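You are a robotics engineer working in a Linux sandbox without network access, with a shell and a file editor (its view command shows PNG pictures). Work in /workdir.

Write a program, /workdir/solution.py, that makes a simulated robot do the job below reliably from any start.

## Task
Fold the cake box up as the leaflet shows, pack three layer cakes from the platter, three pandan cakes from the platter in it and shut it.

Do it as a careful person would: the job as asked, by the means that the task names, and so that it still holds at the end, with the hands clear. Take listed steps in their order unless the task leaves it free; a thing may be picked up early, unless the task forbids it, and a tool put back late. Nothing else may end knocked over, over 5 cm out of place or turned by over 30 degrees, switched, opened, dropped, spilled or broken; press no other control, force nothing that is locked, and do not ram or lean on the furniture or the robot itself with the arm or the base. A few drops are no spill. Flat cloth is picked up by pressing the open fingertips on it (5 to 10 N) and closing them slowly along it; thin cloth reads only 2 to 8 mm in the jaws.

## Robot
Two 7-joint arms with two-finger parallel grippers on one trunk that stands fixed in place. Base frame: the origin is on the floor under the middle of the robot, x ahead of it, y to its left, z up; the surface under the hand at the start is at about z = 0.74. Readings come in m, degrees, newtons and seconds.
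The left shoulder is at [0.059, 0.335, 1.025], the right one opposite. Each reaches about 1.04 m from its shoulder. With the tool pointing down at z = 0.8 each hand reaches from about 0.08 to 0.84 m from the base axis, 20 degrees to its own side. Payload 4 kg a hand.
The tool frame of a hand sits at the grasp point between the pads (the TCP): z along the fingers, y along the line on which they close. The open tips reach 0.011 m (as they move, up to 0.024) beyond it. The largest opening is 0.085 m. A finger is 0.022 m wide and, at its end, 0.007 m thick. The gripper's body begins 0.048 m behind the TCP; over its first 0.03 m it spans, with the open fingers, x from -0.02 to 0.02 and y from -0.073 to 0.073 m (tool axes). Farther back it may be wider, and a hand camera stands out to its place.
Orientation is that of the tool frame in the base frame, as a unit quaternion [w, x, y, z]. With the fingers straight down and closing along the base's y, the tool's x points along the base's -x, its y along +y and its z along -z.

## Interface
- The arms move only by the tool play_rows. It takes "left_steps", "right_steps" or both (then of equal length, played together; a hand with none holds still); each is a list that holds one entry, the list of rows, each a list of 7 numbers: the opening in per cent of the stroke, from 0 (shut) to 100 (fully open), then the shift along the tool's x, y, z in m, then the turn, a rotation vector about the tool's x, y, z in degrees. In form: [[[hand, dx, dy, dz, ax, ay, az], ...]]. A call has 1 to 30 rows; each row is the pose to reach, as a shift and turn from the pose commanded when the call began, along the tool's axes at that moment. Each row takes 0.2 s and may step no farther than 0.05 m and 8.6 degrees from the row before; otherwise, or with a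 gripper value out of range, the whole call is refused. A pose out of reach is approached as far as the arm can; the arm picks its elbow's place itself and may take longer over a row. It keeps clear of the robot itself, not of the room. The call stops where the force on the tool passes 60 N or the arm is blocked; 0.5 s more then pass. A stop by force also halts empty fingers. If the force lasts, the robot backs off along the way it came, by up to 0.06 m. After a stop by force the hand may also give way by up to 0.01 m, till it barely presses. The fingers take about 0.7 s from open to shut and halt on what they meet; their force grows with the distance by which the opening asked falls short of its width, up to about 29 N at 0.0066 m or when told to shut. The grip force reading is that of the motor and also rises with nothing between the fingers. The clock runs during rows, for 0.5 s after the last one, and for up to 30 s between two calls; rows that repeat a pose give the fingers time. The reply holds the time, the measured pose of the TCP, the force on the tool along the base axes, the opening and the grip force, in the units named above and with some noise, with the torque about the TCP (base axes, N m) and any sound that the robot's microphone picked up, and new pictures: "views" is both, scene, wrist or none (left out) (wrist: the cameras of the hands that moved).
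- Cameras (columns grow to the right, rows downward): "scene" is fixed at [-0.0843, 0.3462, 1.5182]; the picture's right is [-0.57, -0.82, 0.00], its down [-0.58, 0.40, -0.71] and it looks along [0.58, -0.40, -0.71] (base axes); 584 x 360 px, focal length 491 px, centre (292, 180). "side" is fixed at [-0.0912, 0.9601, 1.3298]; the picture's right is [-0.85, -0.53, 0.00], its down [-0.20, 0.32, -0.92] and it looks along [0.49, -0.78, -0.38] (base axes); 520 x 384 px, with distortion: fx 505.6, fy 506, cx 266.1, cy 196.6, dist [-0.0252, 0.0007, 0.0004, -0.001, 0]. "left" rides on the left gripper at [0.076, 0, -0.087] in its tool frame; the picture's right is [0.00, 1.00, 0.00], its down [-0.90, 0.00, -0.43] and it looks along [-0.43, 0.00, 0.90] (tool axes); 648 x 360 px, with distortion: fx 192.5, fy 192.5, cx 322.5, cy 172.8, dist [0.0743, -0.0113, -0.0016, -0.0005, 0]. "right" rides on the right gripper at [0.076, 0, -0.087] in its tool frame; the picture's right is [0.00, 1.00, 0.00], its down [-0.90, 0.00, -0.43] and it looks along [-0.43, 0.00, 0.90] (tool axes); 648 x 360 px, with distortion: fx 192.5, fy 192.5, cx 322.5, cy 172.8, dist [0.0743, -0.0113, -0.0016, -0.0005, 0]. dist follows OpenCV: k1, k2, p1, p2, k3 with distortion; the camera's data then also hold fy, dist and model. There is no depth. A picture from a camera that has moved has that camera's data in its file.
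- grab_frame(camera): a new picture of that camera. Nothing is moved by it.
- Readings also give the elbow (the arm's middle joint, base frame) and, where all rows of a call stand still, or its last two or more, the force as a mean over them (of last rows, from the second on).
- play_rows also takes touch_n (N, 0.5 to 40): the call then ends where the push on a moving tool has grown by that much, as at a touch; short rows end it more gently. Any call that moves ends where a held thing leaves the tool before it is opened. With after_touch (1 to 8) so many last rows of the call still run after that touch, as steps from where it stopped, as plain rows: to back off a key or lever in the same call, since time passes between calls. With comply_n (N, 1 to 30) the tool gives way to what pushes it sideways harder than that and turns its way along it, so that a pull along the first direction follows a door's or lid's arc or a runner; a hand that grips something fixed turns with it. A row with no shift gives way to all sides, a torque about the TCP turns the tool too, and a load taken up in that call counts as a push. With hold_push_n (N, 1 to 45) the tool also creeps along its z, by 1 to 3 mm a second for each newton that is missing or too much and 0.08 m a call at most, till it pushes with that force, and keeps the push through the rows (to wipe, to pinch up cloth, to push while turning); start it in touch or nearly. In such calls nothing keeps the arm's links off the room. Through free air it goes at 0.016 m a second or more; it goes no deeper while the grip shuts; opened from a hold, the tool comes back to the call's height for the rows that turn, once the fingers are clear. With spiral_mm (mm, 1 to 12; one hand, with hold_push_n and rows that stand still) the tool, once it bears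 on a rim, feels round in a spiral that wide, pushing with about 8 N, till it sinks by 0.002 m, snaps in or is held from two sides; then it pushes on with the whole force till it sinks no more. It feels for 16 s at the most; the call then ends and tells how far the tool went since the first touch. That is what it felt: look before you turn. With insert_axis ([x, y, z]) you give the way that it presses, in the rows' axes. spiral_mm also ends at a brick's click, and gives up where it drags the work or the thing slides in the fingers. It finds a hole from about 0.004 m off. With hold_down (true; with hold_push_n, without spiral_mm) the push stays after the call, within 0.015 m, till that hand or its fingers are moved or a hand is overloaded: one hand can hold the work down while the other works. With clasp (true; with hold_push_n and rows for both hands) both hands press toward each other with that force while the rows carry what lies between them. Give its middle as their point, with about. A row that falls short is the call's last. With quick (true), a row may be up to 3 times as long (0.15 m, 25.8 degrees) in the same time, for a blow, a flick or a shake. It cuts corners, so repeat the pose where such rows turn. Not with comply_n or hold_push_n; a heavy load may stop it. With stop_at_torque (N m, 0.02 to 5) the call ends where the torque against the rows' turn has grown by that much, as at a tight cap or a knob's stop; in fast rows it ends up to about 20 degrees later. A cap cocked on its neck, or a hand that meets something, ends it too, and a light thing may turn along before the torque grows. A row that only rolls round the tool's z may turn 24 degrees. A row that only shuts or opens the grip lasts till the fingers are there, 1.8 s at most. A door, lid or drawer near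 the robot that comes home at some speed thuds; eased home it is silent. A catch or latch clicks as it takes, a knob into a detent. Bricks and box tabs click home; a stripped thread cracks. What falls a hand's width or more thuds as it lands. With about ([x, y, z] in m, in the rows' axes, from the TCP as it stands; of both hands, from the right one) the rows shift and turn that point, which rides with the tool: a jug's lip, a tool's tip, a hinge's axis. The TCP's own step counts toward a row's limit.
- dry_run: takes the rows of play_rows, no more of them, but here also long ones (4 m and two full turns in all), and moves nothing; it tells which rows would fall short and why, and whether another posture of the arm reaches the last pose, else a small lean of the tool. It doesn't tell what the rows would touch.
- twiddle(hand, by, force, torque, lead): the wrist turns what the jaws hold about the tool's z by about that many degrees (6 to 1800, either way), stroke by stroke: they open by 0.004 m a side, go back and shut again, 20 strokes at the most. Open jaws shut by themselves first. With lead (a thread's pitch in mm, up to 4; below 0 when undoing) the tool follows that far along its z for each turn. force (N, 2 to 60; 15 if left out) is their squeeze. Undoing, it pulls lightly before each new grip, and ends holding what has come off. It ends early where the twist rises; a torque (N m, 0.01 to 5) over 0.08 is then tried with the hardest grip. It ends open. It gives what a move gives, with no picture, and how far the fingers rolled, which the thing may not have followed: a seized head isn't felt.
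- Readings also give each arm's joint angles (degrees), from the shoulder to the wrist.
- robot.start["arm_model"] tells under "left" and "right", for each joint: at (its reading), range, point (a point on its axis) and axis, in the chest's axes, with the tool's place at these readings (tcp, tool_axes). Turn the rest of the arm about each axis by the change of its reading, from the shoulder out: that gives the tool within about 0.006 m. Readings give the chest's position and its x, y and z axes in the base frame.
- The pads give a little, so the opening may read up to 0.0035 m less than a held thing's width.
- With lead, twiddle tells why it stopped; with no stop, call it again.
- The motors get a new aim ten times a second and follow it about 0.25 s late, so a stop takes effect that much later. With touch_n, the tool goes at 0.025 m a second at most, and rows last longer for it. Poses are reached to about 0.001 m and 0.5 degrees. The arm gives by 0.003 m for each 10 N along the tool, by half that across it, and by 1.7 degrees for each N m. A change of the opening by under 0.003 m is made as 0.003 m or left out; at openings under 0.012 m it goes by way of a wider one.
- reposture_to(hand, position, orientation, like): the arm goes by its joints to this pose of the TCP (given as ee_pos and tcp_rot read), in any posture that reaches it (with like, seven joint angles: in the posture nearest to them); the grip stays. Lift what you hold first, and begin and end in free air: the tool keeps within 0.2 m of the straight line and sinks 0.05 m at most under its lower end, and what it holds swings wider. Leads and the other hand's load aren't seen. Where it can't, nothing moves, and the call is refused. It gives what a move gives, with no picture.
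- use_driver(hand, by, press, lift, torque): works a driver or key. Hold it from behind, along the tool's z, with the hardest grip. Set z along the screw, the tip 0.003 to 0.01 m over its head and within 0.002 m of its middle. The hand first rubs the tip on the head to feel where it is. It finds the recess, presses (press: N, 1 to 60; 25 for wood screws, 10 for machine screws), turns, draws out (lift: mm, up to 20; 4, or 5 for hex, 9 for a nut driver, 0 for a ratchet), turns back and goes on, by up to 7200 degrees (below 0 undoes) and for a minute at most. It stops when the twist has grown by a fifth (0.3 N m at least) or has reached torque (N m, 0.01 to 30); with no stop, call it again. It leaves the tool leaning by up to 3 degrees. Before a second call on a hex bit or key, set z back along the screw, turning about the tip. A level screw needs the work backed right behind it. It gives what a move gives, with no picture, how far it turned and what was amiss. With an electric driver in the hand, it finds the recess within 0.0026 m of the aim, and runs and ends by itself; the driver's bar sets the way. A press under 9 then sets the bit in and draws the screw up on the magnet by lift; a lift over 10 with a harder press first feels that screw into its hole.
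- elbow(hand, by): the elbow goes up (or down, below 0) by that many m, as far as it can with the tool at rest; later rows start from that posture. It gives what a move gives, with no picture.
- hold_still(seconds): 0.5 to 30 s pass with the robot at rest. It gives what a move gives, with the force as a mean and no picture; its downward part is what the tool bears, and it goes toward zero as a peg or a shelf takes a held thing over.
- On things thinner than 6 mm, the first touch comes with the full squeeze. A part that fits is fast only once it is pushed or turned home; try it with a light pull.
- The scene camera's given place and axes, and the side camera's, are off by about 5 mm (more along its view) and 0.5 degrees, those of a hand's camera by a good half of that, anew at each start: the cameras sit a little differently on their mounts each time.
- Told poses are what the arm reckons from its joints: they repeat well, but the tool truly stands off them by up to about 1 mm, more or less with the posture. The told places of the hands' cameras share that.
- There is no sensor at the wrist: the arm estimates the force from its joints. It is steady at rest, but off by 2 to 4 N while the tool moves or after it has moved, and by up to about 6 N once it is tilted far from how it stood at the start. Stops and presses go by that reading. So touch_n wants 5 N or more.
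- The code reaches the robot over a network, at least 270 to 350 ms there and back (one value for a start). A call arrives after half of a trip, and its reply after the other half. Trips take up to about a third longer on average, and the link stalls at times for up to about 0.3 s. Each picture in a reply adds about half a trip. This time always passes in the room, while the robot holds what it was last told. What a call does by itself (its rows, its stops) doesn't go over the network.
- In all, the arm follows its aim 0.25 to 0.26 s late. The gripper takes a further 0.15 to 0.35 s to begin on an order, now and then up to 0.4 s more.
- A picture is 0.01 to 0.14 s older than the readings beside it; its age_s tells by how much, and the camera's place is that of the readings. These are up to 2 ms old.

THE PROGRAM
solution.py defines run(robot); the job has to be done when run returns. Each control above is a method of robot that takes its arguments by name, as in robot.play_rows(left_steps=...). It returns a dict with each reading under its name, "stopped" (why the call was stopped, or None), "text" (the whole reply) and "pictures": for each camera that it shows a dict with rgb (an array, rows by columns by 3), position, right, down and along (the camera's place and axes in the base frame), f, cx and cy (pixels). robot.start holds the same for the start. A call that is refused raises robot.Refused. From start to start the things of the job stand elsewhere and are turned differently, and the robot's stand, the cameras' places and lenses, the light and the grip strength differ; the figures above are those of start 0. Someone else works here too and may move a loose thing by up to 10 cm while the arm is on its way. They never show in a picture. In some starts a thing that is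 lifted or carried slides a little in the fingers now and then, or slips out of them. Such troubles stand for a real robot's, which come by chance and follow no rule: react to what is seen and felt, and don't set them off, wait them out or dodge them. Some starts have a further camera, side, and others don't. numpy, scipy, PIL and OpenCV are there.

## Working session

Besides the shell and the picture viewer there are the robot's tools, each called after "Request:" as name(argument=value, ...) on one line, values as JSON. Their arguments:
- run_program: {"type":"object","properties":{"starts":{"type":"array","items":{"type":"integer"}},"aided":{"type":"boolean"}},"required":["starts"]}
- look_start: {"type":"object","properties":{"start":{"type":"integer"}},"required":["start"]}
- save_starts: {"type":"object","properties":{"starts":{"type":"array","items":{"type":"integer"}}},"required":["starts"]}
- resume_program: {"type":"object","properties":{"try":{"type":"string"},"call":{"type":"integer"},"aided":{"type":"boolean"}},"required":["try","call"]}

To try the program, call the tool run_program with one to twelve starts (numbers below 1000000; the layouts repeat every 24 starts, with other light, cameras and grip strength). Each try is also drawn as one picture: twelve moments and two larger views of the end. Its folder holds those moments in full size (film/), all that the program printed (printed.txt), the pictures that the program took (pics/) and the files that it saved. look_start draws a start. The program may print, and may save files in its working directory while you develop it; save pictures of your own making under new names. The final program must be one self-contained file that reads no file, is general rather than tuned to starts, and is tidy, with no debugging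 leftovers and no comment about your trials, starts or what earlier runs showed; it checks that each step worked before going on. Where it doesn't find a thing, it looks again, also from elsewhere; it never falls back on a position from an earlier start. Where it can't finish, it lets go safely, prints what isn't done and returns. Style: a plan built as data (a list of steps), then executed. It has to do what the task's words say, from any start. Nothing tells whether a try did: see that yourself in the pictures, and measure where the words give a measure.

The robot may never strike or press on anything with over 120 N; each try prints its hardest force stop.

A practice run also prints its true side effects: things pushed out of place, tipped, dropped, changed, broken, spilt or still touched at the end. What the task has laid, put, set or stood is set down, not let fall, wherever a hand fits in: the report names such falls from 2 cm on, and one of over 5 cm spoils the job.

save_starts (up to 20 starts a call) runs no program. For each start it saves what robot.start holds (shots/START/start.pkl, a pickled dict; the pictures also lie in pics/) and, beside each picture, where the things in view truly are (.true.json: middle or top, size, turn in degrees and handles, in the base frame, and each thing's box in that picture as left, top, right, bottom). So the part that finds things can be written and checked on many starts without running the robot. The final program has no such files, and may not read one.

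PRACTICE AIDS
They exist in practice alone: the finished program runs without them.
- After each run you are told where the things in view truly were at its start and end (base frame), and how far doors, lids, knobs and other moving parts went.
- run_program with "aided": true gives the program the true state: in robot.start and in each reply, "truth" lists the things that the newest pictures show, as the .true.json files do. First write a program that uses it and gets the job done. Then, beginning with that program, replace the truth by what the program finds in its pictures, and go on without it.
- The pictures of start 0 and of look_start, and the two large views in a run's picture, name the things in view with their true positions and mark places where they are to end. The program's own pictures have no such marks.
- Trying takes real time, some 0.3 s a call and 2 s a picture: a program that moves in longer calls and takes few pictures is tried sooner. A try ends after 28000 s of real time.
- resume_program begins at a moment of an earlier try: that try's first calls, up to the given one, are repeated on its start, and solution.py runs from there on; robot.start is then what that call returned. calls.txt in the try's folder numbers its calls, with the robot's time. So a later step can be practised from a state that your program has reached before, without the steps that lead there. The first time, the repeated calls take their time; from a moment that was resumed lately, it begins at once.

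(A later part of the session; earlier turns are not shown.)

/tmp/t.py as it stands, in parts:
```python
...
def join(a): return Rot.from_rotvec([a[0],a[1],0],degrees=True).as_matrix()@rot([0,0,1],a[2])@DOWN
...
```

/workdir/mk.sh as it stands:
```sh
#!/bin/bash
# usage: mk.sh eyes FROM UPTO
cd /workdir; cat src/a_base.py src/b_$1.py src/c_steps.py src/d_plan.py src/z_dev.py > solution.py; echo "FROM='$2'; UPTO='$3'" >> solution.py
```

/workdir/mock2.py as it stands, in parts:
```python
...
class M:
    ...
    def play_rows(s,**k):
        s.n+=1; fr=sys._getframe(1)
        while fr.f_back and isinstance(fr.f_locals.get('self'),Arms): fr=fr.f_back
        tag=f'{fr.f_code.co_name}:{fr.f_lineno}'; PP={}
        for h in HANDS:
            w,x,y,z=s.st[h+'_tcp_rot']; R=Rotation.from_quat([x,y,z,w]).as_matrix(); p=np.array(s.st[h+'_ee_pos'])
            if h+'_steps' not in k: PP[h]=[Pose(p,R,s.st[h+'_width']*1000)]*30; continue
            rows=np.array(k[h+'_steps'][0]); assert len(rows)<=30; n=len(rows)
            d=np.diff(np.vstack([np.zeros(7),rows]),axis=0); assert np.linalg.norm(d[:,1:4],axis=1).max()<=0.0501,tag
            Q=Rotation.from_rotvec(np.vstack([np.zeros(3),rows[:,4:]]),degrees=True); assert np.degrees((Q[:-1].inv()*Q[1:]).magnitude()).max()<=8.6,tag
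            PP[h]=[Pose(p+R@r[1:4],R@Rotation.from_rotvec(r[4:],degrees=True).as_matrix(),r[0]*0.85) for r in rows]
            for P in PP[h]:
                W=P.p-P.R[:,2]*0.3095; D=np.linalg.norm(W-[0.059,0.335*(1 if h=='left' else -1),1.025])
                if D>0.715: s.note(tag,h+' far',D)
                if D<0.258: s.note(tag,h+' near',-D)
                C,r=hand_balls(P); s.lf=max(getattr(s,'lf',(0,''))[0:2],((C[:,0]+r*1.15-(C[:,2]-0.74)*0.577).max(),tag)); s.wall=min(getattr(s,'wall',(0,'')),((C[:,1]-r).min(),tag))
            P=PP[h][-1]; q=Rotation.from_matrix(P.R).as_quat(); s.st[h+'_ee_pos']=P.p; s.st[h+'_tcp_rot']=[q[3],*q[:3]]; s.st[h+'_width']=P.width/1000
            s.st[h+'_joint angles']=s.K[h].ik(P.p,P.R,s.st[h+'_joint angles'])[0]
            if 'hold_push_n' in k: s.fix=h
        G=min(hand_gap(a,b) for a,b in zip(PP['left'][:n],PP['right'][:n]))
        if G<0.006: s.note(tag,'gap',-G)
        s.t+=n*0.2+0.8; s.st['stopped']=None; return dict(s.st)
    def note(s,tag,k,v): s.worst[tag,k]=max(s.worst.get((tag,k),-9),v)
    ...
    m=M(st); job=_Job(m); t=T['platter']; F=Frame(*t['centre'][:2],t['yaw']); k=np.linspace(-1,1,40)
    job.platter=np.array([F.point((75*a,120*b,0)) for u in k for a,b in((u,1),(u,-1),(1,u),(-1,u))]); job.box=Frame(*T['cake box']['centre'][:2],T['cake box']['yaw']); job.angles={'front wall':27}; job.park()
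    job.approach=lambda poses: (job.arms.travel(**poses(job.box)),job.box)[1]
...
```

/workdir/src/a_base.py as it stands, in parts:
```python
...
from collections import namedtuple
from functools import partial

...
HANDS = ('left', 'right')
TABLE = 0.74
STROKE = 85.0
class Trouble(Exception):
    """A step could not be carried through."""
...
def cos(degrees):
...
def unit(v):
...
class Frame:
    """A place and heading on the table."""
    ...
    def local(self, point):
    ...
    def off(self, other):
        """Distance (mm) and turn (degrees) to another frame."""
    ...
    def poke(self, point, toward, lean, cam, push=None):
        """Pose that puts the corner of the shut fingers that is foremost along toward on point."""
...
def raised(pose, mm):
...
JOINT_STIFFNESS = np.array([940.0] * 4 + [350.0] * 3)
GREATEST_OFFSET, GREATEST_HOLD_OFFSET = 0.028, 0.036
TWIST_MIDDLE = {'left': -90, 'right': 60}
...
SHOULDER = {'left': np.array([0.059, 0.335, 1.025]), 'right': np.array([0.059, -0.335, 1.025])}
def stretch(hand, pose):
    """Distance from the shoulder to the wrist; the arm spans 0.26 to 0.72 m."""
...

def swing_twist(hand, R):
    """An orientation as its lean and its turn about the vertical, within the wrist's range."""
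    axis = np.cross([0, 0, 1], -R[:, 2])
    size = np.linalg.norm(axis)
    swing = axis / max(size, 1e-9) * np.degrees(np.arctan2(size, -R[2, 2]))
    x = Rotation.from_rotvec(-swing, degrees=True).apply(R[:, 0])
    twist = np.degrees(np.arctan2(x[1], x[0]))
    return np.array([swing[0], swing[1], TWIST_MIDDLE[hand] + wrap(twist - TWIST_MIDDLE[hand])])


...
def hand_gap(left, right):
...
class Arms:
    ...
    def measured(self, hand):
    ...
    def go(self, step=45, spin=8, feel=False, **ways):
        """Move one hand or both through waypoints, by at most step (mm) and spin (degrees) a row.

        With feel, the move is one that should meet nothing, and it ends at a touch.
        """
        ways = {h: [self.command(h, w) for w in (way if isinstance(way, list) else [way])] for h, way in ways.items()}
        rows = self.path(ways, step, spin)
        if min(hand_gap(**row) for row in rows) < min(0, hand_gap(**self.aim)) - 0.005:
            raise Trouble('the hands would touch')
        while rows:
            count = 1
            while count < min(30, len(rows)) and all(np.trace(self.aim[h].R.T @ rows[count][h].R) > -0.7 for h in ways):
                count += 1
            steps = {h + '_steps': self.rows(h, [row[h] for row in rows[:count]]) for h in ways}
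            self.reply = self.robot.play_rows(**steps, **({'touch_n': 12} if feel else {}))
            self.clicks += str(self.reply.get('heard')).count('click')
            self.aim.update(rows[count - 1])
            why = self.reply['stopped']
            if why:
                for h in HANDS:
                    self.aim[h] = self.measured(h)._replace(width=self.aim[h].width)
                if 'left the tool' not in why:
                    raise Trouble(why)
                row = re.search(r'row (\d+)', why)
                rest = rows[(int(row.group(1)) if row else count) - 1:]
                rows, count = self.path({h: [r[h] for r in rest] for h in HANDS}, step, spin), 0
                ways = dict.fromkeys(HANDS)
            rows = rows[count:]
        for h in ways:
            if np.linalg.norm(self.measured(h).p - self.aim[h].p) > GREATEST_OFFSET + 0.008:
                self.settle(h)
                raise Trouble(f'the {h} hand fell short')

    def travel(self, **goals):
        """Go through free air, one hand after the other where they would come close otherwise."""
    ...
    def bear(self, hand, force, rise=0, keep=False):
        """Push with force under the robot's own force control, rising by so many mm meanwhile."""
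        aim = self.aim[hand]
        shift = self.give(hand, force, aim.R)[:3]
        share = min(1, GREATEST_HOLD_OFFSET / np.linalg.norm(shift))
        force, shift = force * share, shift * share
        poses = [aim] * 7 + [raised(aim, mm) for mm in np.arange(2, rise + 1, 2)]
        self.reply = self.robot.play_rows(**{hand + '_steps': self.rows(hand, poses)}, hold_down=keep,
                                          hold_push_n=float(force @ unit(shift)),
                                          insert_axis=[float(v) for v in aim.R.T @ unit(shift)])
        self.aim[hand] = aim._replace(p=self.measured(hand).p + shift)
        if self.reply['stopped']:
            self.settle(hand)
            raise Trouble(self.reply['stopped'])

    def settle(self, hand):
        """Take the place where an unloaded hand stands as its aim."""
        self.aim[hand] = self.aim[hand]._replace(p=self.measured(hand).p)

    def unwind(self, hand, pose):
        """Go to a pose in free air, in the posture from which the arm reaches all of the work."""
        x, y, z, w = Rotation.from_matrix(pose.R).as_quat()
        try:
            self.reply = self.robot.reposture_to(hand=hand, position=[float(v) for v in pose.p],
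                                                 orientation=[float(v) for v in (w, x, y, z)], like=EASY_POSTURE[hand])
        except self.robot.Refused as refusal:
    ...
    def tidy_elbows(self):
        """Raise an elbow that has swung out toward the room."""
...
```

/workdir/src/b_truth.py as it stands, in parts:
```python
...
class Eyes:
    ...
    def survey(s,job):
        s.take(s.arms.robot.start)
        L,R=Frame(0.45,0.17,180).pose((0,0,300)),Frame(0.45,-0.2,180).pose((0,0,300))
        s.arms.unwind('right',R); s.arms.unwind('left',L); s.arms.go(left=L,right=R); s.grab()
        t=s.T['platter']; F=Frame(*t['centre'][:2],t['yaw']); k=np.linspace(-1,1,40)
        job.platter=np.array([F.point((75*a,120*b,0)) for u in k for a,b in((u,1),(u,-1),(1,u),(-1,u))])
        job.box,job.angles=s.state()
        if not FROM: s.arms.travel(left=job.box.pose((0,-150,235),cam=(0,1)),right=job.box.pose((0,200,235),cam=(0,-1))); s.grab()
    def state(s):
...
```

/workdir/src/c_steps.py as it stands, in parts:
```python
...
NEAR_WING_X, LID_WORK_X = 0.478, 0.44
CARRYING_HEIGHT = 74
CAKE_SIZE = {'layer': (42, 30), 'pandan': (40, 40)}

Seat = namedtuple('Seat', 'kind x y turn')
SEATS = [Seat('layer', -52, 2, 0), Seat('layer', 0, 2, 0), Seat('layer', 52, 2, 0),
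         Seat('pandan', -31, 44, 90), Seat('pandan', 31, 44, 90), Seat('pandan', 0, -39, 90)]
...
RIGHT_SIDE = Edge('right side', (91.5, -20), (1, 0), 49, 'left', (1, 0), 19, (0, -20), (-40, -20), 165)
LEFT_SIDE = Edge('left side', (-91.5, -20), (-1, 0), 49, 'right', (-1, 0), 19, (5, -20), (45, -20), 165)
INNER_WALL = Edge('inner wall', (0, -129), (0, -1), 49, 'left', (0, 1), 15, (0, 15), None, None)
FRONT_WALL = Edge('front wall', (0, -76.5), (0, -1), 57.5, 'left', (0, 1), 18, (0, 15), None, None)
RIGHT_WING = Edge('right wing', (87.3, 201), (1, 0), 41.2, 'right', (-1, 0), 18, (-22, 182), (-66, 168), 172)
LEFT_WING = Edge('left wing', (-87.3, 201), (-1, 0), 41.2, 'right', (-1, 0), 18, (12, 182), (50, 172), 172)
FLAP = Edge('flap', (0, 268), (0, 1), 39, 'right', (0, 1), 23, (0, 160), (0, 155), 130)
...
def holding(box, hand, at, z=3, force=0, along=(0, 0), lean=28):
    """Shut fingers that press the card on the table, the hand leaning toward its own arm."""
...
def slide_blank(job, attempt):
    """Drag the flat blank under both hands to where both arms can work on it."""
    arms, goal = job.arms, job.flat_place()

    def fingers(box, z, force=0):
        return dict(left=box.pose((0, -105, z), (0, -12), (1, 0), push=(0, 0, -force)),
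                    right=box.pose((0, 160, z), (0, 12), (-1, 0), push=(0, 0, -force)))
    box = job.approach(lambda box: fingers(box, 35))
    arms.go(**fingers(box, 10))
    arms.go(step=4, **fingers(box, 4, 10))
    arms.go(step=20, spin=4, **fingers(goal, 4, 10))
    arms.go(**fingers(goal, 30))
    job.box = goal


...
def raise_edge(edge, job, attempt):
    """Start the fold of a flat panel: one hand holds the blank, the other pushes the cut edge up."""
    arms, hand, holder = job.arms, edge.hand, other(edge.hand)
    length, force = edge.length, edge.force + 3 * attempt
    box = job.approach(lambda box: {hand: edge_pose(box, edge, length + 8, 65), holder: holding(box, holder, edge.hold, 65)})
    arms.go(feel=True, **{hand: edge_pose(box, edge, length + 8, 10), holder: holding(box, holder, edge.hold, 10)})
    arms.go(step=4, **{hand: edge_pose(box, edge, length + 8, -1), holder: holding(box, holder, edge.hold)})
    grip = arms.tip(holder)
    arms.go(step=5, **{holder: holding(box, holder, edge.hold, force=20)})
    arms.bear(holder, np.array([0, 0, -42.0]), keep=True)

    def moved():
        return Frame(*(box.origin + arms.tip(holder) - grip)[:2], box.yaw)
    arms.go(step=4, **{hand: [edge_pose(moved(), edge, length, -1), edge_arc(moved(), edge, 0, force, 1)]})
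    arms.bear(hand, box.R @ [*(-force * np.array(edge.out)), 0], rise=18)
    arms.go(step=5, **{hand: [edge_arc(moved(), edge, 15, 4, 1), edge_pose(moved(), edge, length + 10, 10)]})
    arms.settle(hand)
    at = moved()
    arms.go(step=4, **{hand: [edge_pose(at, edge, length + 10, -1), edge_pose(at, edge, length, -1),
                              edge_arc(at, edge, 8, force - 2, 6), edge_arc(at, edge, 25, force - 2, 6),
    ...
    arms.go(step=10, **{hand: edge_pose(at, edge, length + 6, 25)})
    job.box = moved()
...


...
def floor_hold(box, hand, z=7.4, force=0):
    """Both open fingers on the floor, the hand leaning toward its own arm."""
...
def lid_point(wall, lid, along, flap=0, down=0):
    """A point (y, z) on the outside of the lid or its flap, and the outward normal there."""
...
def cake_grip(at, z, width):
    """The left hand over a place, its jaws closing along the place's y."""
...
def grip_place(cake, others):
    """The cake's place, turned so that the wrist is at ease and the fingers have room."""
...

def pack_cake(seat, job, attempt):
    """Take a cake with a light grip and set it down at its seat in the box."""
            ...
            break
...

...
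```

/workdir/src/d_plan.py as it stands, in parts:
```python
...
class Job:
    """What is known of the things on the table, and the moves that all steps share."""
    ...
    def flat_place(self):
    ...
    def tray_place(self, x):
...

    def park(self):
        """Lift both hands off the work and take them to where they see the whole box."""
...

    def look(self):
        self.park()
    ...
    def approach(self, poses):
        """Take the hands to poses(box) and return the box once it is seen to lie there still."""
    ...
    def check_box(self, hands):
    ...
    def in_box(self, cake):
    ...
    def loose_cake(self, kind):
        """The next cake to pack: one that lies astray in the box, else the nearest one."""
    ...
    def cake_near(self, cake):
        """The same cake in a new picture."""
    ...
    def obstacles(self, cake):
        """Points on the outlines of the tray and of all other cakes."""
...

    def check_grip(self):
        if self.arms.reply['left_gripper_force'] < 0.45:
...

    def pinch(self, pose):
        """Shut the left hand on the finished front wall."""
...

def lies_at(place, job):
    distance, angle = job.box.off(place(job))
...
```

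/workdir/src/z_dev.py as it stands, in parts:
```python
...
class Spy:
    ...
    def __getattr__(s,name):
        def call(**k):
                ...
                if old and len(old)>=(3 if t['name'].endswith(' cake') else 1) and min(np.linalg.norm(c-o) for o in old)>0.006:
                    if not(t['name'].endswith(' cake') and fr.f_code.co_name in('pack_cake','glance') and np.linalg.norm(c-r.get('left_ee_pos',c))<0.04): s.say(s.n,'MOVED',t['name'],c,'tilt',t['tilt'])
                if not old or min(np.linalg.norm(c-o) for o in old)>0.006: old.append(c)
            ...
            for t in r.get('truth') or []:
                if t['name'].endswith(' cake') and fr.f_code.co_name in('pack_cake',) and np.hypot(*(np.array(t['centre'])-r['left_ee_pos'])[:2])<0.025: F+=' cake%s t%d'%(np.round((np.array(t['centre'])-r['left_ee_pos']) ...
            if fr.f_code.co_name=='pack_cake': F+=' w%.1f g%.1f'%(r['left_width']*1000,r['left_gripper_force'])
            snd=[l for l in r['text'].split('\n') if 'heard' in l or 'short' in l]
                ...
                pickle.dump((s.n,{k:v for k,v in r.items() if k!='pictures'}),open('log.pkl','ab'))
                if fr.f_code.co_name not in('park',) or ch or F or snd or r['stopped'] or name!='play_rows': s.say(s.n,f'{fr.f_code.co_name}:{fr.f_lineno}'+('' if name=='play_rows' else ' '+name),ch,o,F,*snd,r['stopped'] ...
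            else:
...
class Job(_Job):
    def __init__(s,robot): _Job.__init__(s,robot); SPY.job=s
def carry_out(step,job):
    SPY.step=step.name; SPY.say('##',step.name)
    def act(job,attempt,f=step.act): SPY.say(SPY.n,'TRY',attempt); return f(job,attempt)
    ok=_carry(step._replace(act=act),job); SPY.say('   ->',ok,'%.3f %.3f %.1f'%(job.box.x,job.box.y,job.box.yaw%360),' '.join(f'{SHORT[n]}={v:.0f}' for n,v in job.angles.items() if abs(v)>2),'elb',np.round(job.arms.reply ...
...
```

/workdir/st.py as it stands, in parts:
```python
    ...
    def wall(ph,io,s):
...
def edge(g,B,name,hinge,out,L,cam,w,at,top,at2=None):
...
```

View /tmp/m.png

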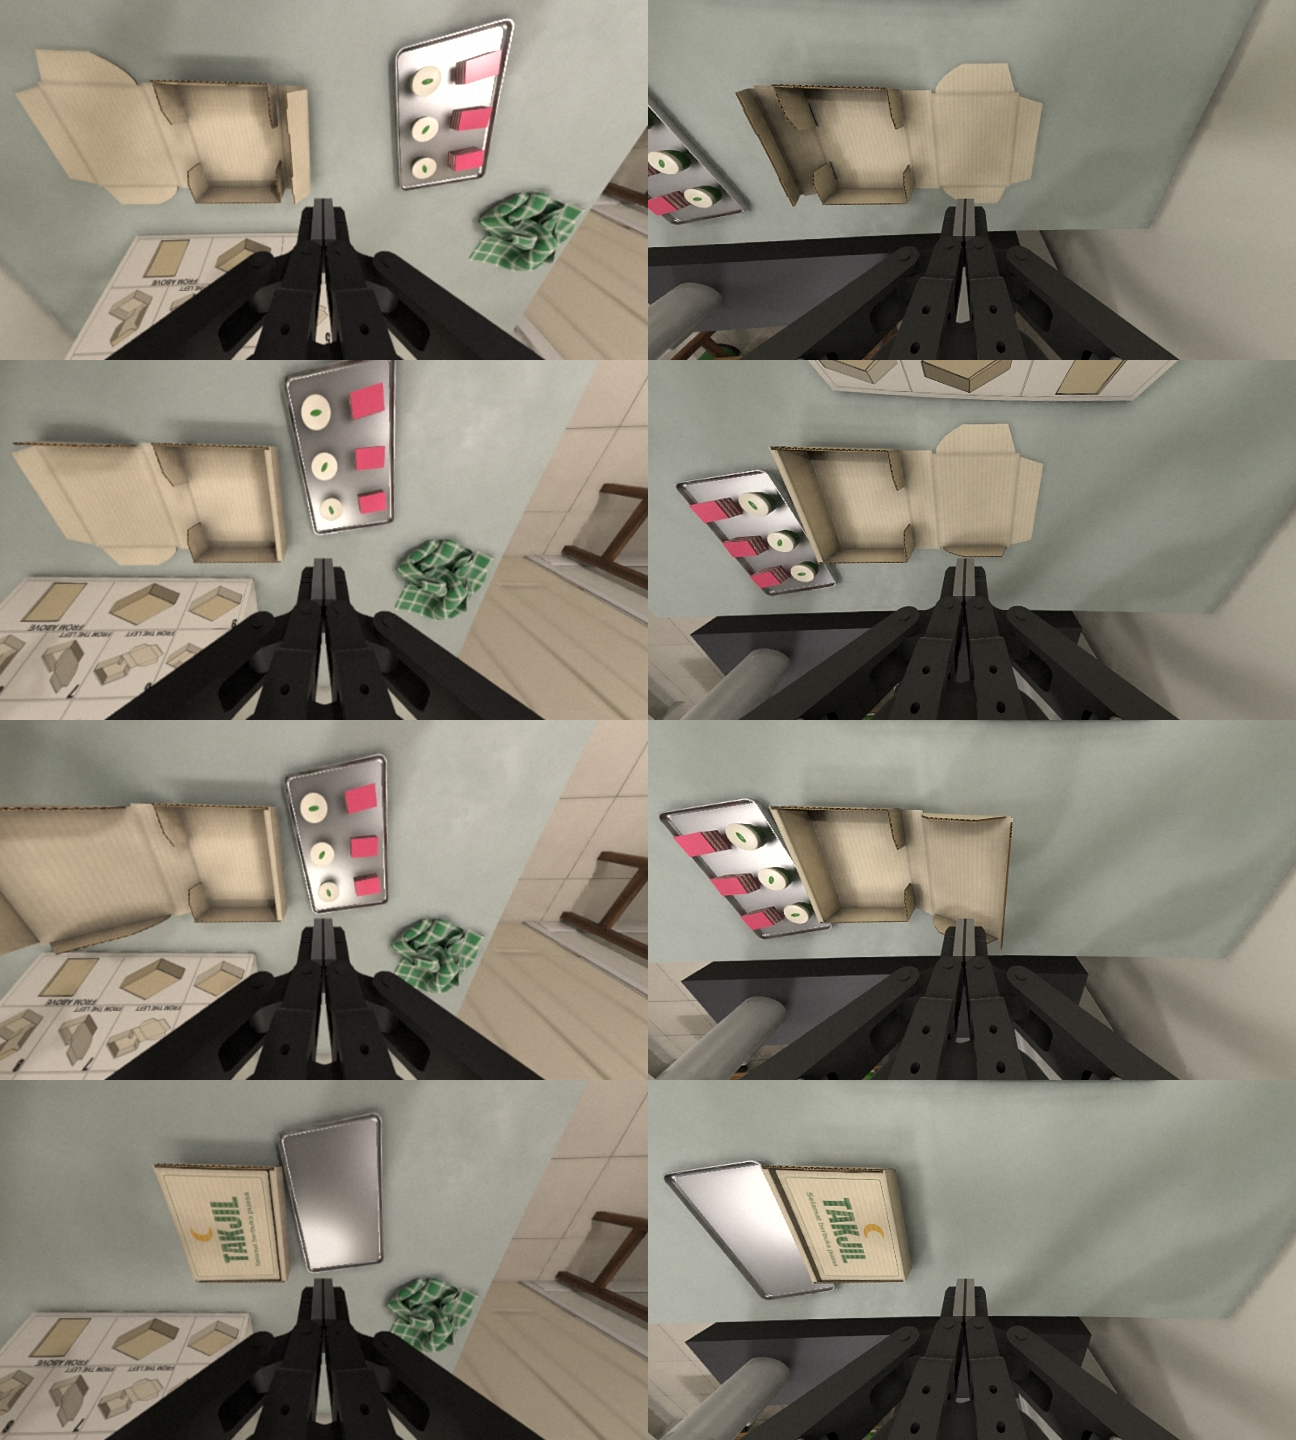

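```bash
cd /workdir; cp -r src src_056; python3 - <<'E'
import re
def sub(f,a,b,n=1):
    s=open(f).read(); assert s.count(a)>=1,(f,a); open(f,'w').write(s.replace(a,b) if n==0 else s.replace(a,b,n))
A='src/a_base.py'; C='src/c_steps.py'; D='src/d_plan.py'
sub(A,"0.028, 0.036","0.028, 0.034")
sub(A,'''def swing_twist(hand, R):''','''def within_reach(hand, pose):
    """The pose, drawn toward the shoulder if the arm would be at full stretch."""
    inward = unit((SHOULDER[hand] - pose.p) * (1, 1, 0))
    while stretch(hand, pose) > 0.69:
        pose = pose._replace(p=pose.p + 0.005 * inward)
    return pose


def swing_twist(hand, R):''')
sub(A,"min(0, hand_gap(**self.aim)) - 0.005","min(0, hand_gap(**self.aim)) - 0.010")
sub(A,'''                for h in HANDS:
                    self.aim[h] = self.measured(h)._replace(width=self.aim[h].width)
''','''                self.settle(*HANDS)
''')
sub(A,'''            self.settle(hand)
            raise Trouble(self.reply['stopped'])

    def settle(self, hand):
        """Take the place where an unloaded hand stands as its aim."""
        self.aim[hand] = self.aim[hand]._replace(p=self.measured(hand).p)
''','''            self.settle(hand)
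            raise Trouble(self.reply['stopped'])

    def settle(self, *hands):
        """Take the poses in which unloaded hands stand as their aims, if they are not at them."""
        for hand in hands:
            aim, pose = self.aim[hand], self.measured(hand)
            if np.linalg.norm(pose.p - aim.p) > 0.0015 or np.trace(aim.R.T @ pose.R) < 1 + 2 * cos(0.8):
                self.aim[hand] = pose._replace(width=aim.width)

    def grip(self, hand):
        return self.reply[hand + '_gripper_force']
''')
E
grep -n "settle" src/*.py
```

```text
src/a_base.py:239:                self.settle(*HANDS)
src/a_base.py:249:                self.settle(h)
src/a_base.py:271:            self.settle(hand)
src/a_base.py:274:    def settle(self, *hands):
src/c_steps.py:84:    arms.settle(hand)
src/c_steps.py:92:    arms.settle(holder)
```

```bash
cd /workdir; python3 - <<'E'
import re
def sub(f,a,b,n=1):
    s=open(f).read(); assert s.count(a)>=1,(f,a); open(f,'w').write(s.replace(a,b) if n==0 else s.replace(a,b,n))
def between(f,a,b,new):
    s=open(f).read(); i=s.index(a); j=s.index(b,i) if b else len(s); open(f,'w').write(s[:i]+new+s[j:])
A='src/a_base.py'; C='src/c_steps.py'; D='src/d_plan.py'
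between(A,'    def settle(self, *hands):','    def grip(self','''    def settle(self, *hands):
        """Take the poses in which unloaded hands stand as their aims."""
        for hand in hands:
            self.aim[hand] = self.measured(hand)._replace(width=self.aim[hand].width)

    def astray(self, hand):
        aim, pose = self.aim[hand], self.measured(hand)
        return np.linalg.norm(pose.p - aim.p) > 0.0025 or np.trace(aim.R.T @ pose.R) < 1 + 2 * cos(0.9)

''')
sub(A,'''            if np.linalg.norm(self.measured(h).p - self.aim[h].p) > GREATEST_OFFSET + 0.008:
''','''            short = re.search(h + r' hand out of reach.*short by ([\\d.]+) m', self.reply['text'])
            if short and float(short.group(1)) > 0.012 or \\
                    np.linalg.norm(self.measured(h).p - self.aim[h].p) > GREATEST_OFFSET + 0.008:
''')
sub(C,'''    def fingers(box, z, force=0):
        return dict(left=box.pose((0, -105, z),''','''    front = -105 if job.angles['front wall'] + job.angles['inner wall'] < 12 else -25

    def fingers(box, z, force=0):
        return dict(left=box.pose((0, front, z),''')
sub(C,"    arms, goal = job.arms, job.flat_place()\n\n","    arms, goal = job.arms, job.flat_place()\n")
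sub(C,"box = job.approach(lambda box: fingers(box, 35))","box = job.approach(lambda box: fingers(box, 65))")
sub(C,"    arms.go(**fingers(box, 10))\n","    arms.go(feel=True, **fingers(box, 10))\n")
sub(C,'''    arms.bear(holder, np.array([0, 0, -42.0]), keep=True)
''','''    try:
        arms.bear(holder, np.array([0, 0, -42.0]), keep=True)
    except Trouble:
        arms.go(step=5, **{holder: holding(box, holder, edge.hold, force=42)})
''')
between(C,'def pack_cake(seat',None,'''def grasp(arms, at, z, width):
    """Close the jaws by small steps till they hold the cake lightly, and return that opening."""
    for grip in width - np.arange(4, 9):
        pose = cake_grip(at, z, grip)
        arms.go(left=[pose._replace(width=grip + gap) for gap in (7, 3.5, 0)])
        if arms.grip('left') > FIRM_GRIP:
            return grip
    raise Trouble('no cake is felt between the jaws')


def pack_cake(seat, job, attempt):
    """Take a cake with a light grip and set it down at its seat in the box."""
    arms, width = job.arms, CAKE_SIZE[seat.kind][1]
    cake = job.loose_cake(seat.kind)
    for _ in range(4):
        at = grip_place(cake, job.obstacles(cake))
        arms.travel(left=cake_grip(at, 100, width + 14))
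        arms.go(left=cake_grip(at, 62 if job.in_box(cake) else 45, width + 14))
        before, cake = cake, job.cake_near(cake)
        if cake.at.off(before.at)[0] < 8:
            break
    at, z = grip_place(cake, job.obstacles(cake)), cake.foot + 9
    goal = Frame(*job.box.point((seat.x, seat.y, 0))[:2], job.box.yaw + seat.turn)
    arms.go(left=cake_grip(at, 62 if job.in_box(cake) else 45, width + 14))
    arms.go(feel=True, left=cake_grip(at, z, width - 4)._replace(width=width + 14))
    grip = grasp(arms, at, z, width)

    def set_down(place, z):
        arms.go(step=15, left=cake_grip(place, z, grip))
        arms.go(left=cake_grip(place, z, grip)._replace(width=width + 5))
        arms.go(step=20, left=cake_grip(place, CARRYING_HEIGHT, width + 5))
    try:
        arms.go(step=20, left=cake_grip(at, CARRYING_HEIGHT, grip))
        job.check_cake_held()
        arms.go(step=35, left=cake_grip(goal, CARRYING_HEIGHT, grip))
        job.check_box(['left'])
        job.check_cake_held()
    except Trouble:
        arms.go(step=35, left=cake_grip(at, CARRYING_HEIGHT, grip))
        set_down(at, z if job.cake_held() else z + 16)
        raise
    set_down(goal, 12.5)


def backing(box, y, z, lean=40):
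    """The left hand's open fingers outside the front wall."""
    return box.pose((0, y, z), (0, -lean), (0, 1), 60, (11, 0))


def pressing(box, slope, lean, width=60, down=2, forward=0):
    """One finger of the right hand on the sloping lid, the other behind the back wall."""
    return box.pose((0, 21, 52 + 55.5 * np.tan(np.radians(slope))), (0, lean), (-1, 0), width, (0, -width / 2),
                    (0, -forward, -down))


def on_lid(box, z, force=0):
    """The left hand's open fingers on the front of the lid."""
    return box.pose((0, -52, z), (0, -15), (0, 1), 60, (-11, 0), (0, 0, -force))


def swing_lid(job):
    """Swing the lid over until its flap is about to meet the front wall."""
    arms = job.arms

    def swinging(box, wall, lid, along, lean, back=0):
        (y, z), normal = lid_point(wall, lid, along)
        return box.poke((0, y + back, z), (0, *-normal), (0, lean), (-1, 0), (0, *(-1.5 * normal)))

    def behind(box, back, up):
        pose = pressing(box, 25, 40)
        return pose._replace(p=pose.p + box.R @ (0, back, up) / 1000)
    creased = job.angles['lid'] > 25
    box = job.approach(lambda box: dict(
        left=backing(box, -100, 90), right=behind(box, 135, 130) if creased else raised(swinging(box, 30, 0, 134, 25, 45), 110)))
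    if creased:
        arms.go(step=25, left=[backing(box, -100, 42), backing(box, -79, 42)], right=behind(box, 135, 5))
        arms.go(step=8, right=[behind(box, 20, 12), behind(box, 3, 12), behind(box, 0, 0)])
        return box
    arms.go(step=25, left=[backing(box, -100, 42), backing(box, -79, 42)],
            right=[swinging(box, 30, 0, 134, 25, 45), swinging(box, 30, 0, 134, 28, 10)])
    arms.go(step=12, right=[swinging(box, *a) for a in ((36, 0, 134, 30), (50, 4, 133, 30), (65, 9, 131, 28), (80, 12, 126, 25),
                                                        (89, 16, 118, 22), (90, 30, 104, 20), (90, 42, 90, 20),
                                                        (90, 54, 76, 20), (90, 65, 62, 20))])
    arms.go(right=[pressing(box, 25, 20, w) for w in (0, 13, 26, 38, 50, 60, 60)])
    return box


def tuck_lid(job, attempt):
    """The right hand brings the lid down while the left hand tucks the flap in behind the front wall."""
    arms = job.arms
    box = swing_lid(job)

    def tucking(slope, flap, down=26, force=6, out=0):
        point, normal = lid_point(88, 92 - slope, 142.7, flap, down)
        return box.pose((0, *(point + normal * out)), (0, -10), (0, 1), 60, (11, 0), (0, *(-normal * force)))
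    arms.go(step=20, right=pressing(box, 25, 35),
            left=[backing(box, -100, 50), backing(box, -100, 95, 25), tucking(25, 75, 26, 0, 15)])
    arms.go(step=5, left=tucking(25, 75, 26, 0))
    course = ((24, 85, 26), (22, 95, 26), (20, 104, 26), (16, 103, 26), (13, 100, 24))
    arms.go(step=4, left=[tucking(*a) for a in course], right=[pressing(box, a[0], 35, down=3, forward=4) for a in course])
    arms.go(step=5, left=backing(box, -90, 62, 10), right=pressing(box, 8, 35, down=4))
    arms.go(step=4, right=pressing(box, 1, 35, down=6))
    arms.go(step=15, left=[backing(box, -90, 80, 10), on_lid(box, 80), on_lid(box, 64)])
    arms.go(step=4, left=[on_lid(box, 47.5, 3)] * 2)
    arms.go(step=10, right=box.pose((0, 28, 70), (0, 35), (-1, 0), 60, (0, -30)))
    arms.go(step=10, left=on_lid(box, 70))


def press_lid(job, attempt):
    """Press the tucked lid down till it is level with the walls."""
    box = job.approach(lambda box: dict(left=on_lid(box, 110)))
    job.arms.go(step=6, left=[on_lid(box, 47.5 - attempt, 3)] * 3)
    job.arms.go(step=10, left=on_lid(box, 70))
''')
sub(C,"CARRYING_HEIGHT = 74\n","CARRYING_HEIGHT = 74\nFIRM_GRIP, LEAST_GRIP = 1.4, 0.55\n")
between(D,'    def park(self):','    def look(self)','''    def let_go(self):
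        """Open the jaws that hold card."""
        for hand, aim in self.arms.aim.items():
            width = self.arms.measured(hand).width
            if width > 2.5 and self.arms.grip(hand) > 8:
                self.arms.go(**{hand: aim._replace(width=min(width + 25, STROKE))})

    def lift_hands(self):
        self.arms.go(**{h: raised(aim, max(0, 130 - (aim.p[2] - TABLE) * 1000)) for h, aim in self.arms.aim.items()})

    def park(self):
        """Lift both hands off the work and take them to where they see the whole box."""
        arms = self.arms
        self.lift_hands()
        arms.travel(left=within_reach('left', self.box.pose((25, -150, 235), cam=(1, 0))),
                    right=within_reach('right', self.box.pose((-25, 185, 235), cam=(-1, 0))))
        arms.tidy_elbows()
        arms.settle(*filter(arms.astray, HANDS))

''')
between(D,'    def check_grip(self):','    def pinch(self','''    def cake_held(self):
        if self.arms.grip('left') < LEAST_GRIP:
            self.arms.go(left=self.arms.aim['left'])
        return self.arms.grip('left') >= LEAST_GRIP

    def check_cake_held(self):
        if not self.cake_held():
            raise Trouble('the cake has left the jaws')

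''')
between(D,'def lies_at(place',None,'''def lies_at(place, slack, job):
    distance, angle = job.box.off(place(job))
    return distance < 9 * slack and angle < 3 * slack


def stands(panel, least, job):
    return job.angles[panel] >= least


def front_locked(job):
    return job.angles['front wall'] > 84 and job.angles['inner wall'] > 168


def taken(seat, job):
    return any(c.kind == seat.kind and np.hypot(*(job.box.local(c.at.origin)[:2] - (seat.x, seat.y))) < 12 for c in job.cakes)


def lid_down(least, job):
    return job.angles['back wall'] > 80 and job.angles['back wall'] + job.angles['lid'] > least


# A step is worked at till done(job) holds; what it needs is restored before each attempt.
Step = namedtuple('Step', 'name act done tries needs', defaults=(3, None))


def blank_step(slack=1):
    return Step('lay the blank ready', slide_blank, partial(lies_at, Job.flat_place, slack), 5)


def tray_step(x, slack=1):
    return Step('move the tray', partial(slide_tray, x), partial(lies_at, lambda job: job.tray_place(x), slack))


def raise_step(edge, least):
    return Step(f'raise the {edge.panel}', partial(raise_edge, edge), partial(stands, edge.panel, least), 4)


def fold_step(edge, least):
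    return Step(f'fold the {edge.panel}', partial(fold_edge, edge), partial(stands, edge.panel, least))


def ear_step(side, end):
    panel = f"{'right' if side > 0 else 'left'} {'back' if end > 0 else 'front'} ear"
    return Step(f'fold the {panel} in', partial(fold_ear, side, end), partial(stands, panel, 78))


def cake_step(number, seat):
    return Step(f'pack {seat.kind} cake {number}', partial(pack_cake, seat), partial(taken, seat), 5)


def stage(placing, *steps):
    """Steps for which the box is first put in a place, and put back if it strays far from it."""
    return [placing(slack=1)] + [step._replace(needs=placing(slack=4)) for step in steps]


TUCK_STEP = Step('swing the lid over and tuck its flap in', tuck_lid, partial(lid_down, 165))
PLAN = [
    *stage(blank_step,
           raise_step(RIGHT_SIDE, 18), fold_step(RIGHT_SIDE, 78),
           raise_step(LEFT_SIDE, 18), fold_step(LEFT_SIDE, 78),
           ear_step(1, 1), ear_step(-1, 1), ear_step(1, -1), ear_step(-1, -1),
           raise_step(INNER_WALL, 15),
           Step('roll the wall top', roll_front, partial(stands, 'inner wall', 75)),
           raise_step(FRONT_WALL, 17),
           Step('lock the front wall', lock_front, front_locked)),
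    *stage(partial(tray_step, NEAR_WING_X),
           raise_step(RIGHT_WING, 18), fold_step(RIGHT_WING, 87)),
    *stage(partial(tray_step, LID_WORK_X),
           raise_step(LEFT_WING, 18), fold_step(LEFT_WING, 87),
           raise_step(FLAP, 18), fold_step(FLAP, 55),
           Step('lift the lid', lift_lid, partial(stands, 'back wall', 28)),
           *[cake_step(n % 3 + 1, seat) for n, seat in enumerate(SEATS)],
           TUCK_STEP),
    Step('press the lid home', press_lid, partial(lid_down, 177), needs=TUCK_STEP),
]


def carry_out(step, job):
    """Work at a step until it is seen to be done."""
    for attempt in range(step.tries):
        if step.done(job):
            return True
        if step.needs and not carry_out(step.needs, job):
            return False
        try:
            step.act(job, attempt)
        except Trouble as trouble:
            print(f'{step.name}: {trouble}')
            job.let_go()
        job.look()
    return step.done(job)


def run(robot):
    job, left = Job(robot), list(PLAN)
    try:
        job.eyes.survey(job)
        job.look()
        while left and carry_out(left[0], job):
            left.pop(0)
    except Trouble as trouble:
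        print(trouble)
        with suppress(Trouble):
            job.let_go()
            job.lift_hands()
    if left:
        print('Not done:', '; '.join(step.name for step in left))
''')
sub(A,"from functools import partial","from contextlib import suppress\nfrom functools import partial")
Z='src/z_dev.py'
sub(Z,"def carry_out(step,job):\n","def carry_out(step,job):\n    if step not in PLAN and step.done(job): return True\n")
sub(Z,"in('pack_cake','glance')","in('pack_cake','glance','grasp','set_down')")
sub(Z,"fr.f_code.co_name in('pack_cake',)","fr.f_code.co_name in('pack_cake','grasp','set_down')")
sub(Z,"fr.f_code.co_name=='pack_cake'","fr.f_code.co_name in('pack_cake','grasp','set_down')")
sub(Z,"not in('park',)","not in('park','lift_hands')")
sub(Z,"if not(t['name'].endswith(' cake') and","if 'lid' not in s.step.replace('lift the lid','') and not(t['name'].endswith(' cake') and")
T='src/b_truth.py'
sub(T,"t=s.T['platter']; F=Frame(*t['centre'][:2],t['yaw']); k=np.linspace(-1,1,40)",
"""C=np.array([t['centre'][:2] for t in s.last['truth']+s.arms.robot.start['truth'] if t['name'].endswith(' cake')]); C=np.unique(C.round(3),axis=0); u=np.linalg.svd(C-C.mean(0))[2][0]
        t=s.T.get('platter') or dict(centre=C.mean(0),yaw=np.degrees(np.arctan2(u[1],u[0]))-90); F=Frame(*t['centre'][:2],t['yaw']); k=np.linspace(-1,1,40)""")
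sub(T,"left=job.box.pose((0,-150,235),cam=(0,1))","left=within_reach('left',job.box.pose((0,-150,235),cam=(0,1)))")
E
sed -i "s/job.angles={'front wall':27}/job.angles={'front wall':27,'inner wall':0,'lid':int(os.environ.get('LID',0))}/g; s/s.st\['stopped'\]=None;/s.st['stopped']=None; s.st['text']='';/" mock2.py
./mk.sh truth "" ""; python3 mock2.py 21 2 2>&1 | cut -c1-700; LID=48 python3 mock2.py 21 2 | cut -c1-700
```

```text
21 flat y -0.327 tray y -0.220 calls 254 time 590 leaf 0.638 raise_edge:429 wall -0.778 <lambda>:43
     <lambda>:43 left far 746; slide_blank:389 left far 743; slide_blank:390 left far 740; slide_blank:391 left far 728; fold_edge:456 left far 719; lift_hands:770 left far 724; fold_edge:451 left far 718; fold_edge:452 left far 719; fold_edge:453 left far 719; fold_edge:456 gap -1; fold_edge:457 gap -0; fold_edge:459 left far 718; park:776 left far 716
2 flat y -0.165 tray y -0.031 calls 254 time 582 leaf 0.638 raise_edge:429 wall -0.591 <lambda>:43
     fold_edge:456 gap 0; fold_edge:457 gap 2; fold_edge:453 gap 4
21 flat y -0.327 tray y -0.220 calls 253 time 586 leaf 0.638 raise_edge:429 wall -0.778 <lambda>:43
     <lambda>:43 left far 746; slide_blank:389 left far 743; slide_blank:390 left far 740; slide_blank:391 left far 728; fold_edge:456 left far 719; lift_hands:770 left far 724; fold_edge:451 left far 718; fold_edge:452 left far 719; fold_edge:453 left far 719; fold_edge:456 gap -1; fold_edge:457 gap -0; fold_edge:459 left far 718; park:776 left far 716
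2 flat y -0.165 tray y -0.031 calls 253 time 578 leaf 0.638 raise_edge:429 wall -0.591 <lambda>:43
     fold_edge:456 gap 0; fold_edge:457 gap 2; fold_edge:453 gap 4
```

```bash
cd /workdir; python3 - <<'E'
def sub(f,a,b,n=1):
    s=open(f).read(); assert s.count(a)>=1,(f,a); open(f,'w').write(s.replace(a,b,n))
C='src/c_steps.py'
sub(C,"    front = -105 if job.angles['front wall'] + job.angles['inner wall'] < 12 else -25\n","    flat = job.angles['front wall'] + job.angles['inner wall'] < 12\n")
sub(C,"""        return dict(left=box.pose((0, front, z), (0, -12), (1, 0), push=(0, 0, -force)),
""","""        return dict(left=box.pose((0, -105, z), (0, -12), (1, 0), push=(0, 0, -force)) if flat
                    else floor_hold(box, 'left', z + 4, force),
""")
E
./mk.sh truth "" ""; python3 mock2.py 21 2>&1 | cut -c1-300
```

```text
21 flat y -0.327 tray y -0.220 calls 254 time 594 leaf 0.638 raise_edge:430 wall -0.778 <lambda>:43
     fold_edge:457 left far 719; <lambda>:43 left far 720; lift_hands:771 left far 724; fold_edge:452 left far 718; fold_edge:453 left far 719; fold_edge:454 left far 719; fold_edge:457 gap -2; fold_edge:458 gap -1; fold_edge:460 left far 718; park:777 left far 716
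```

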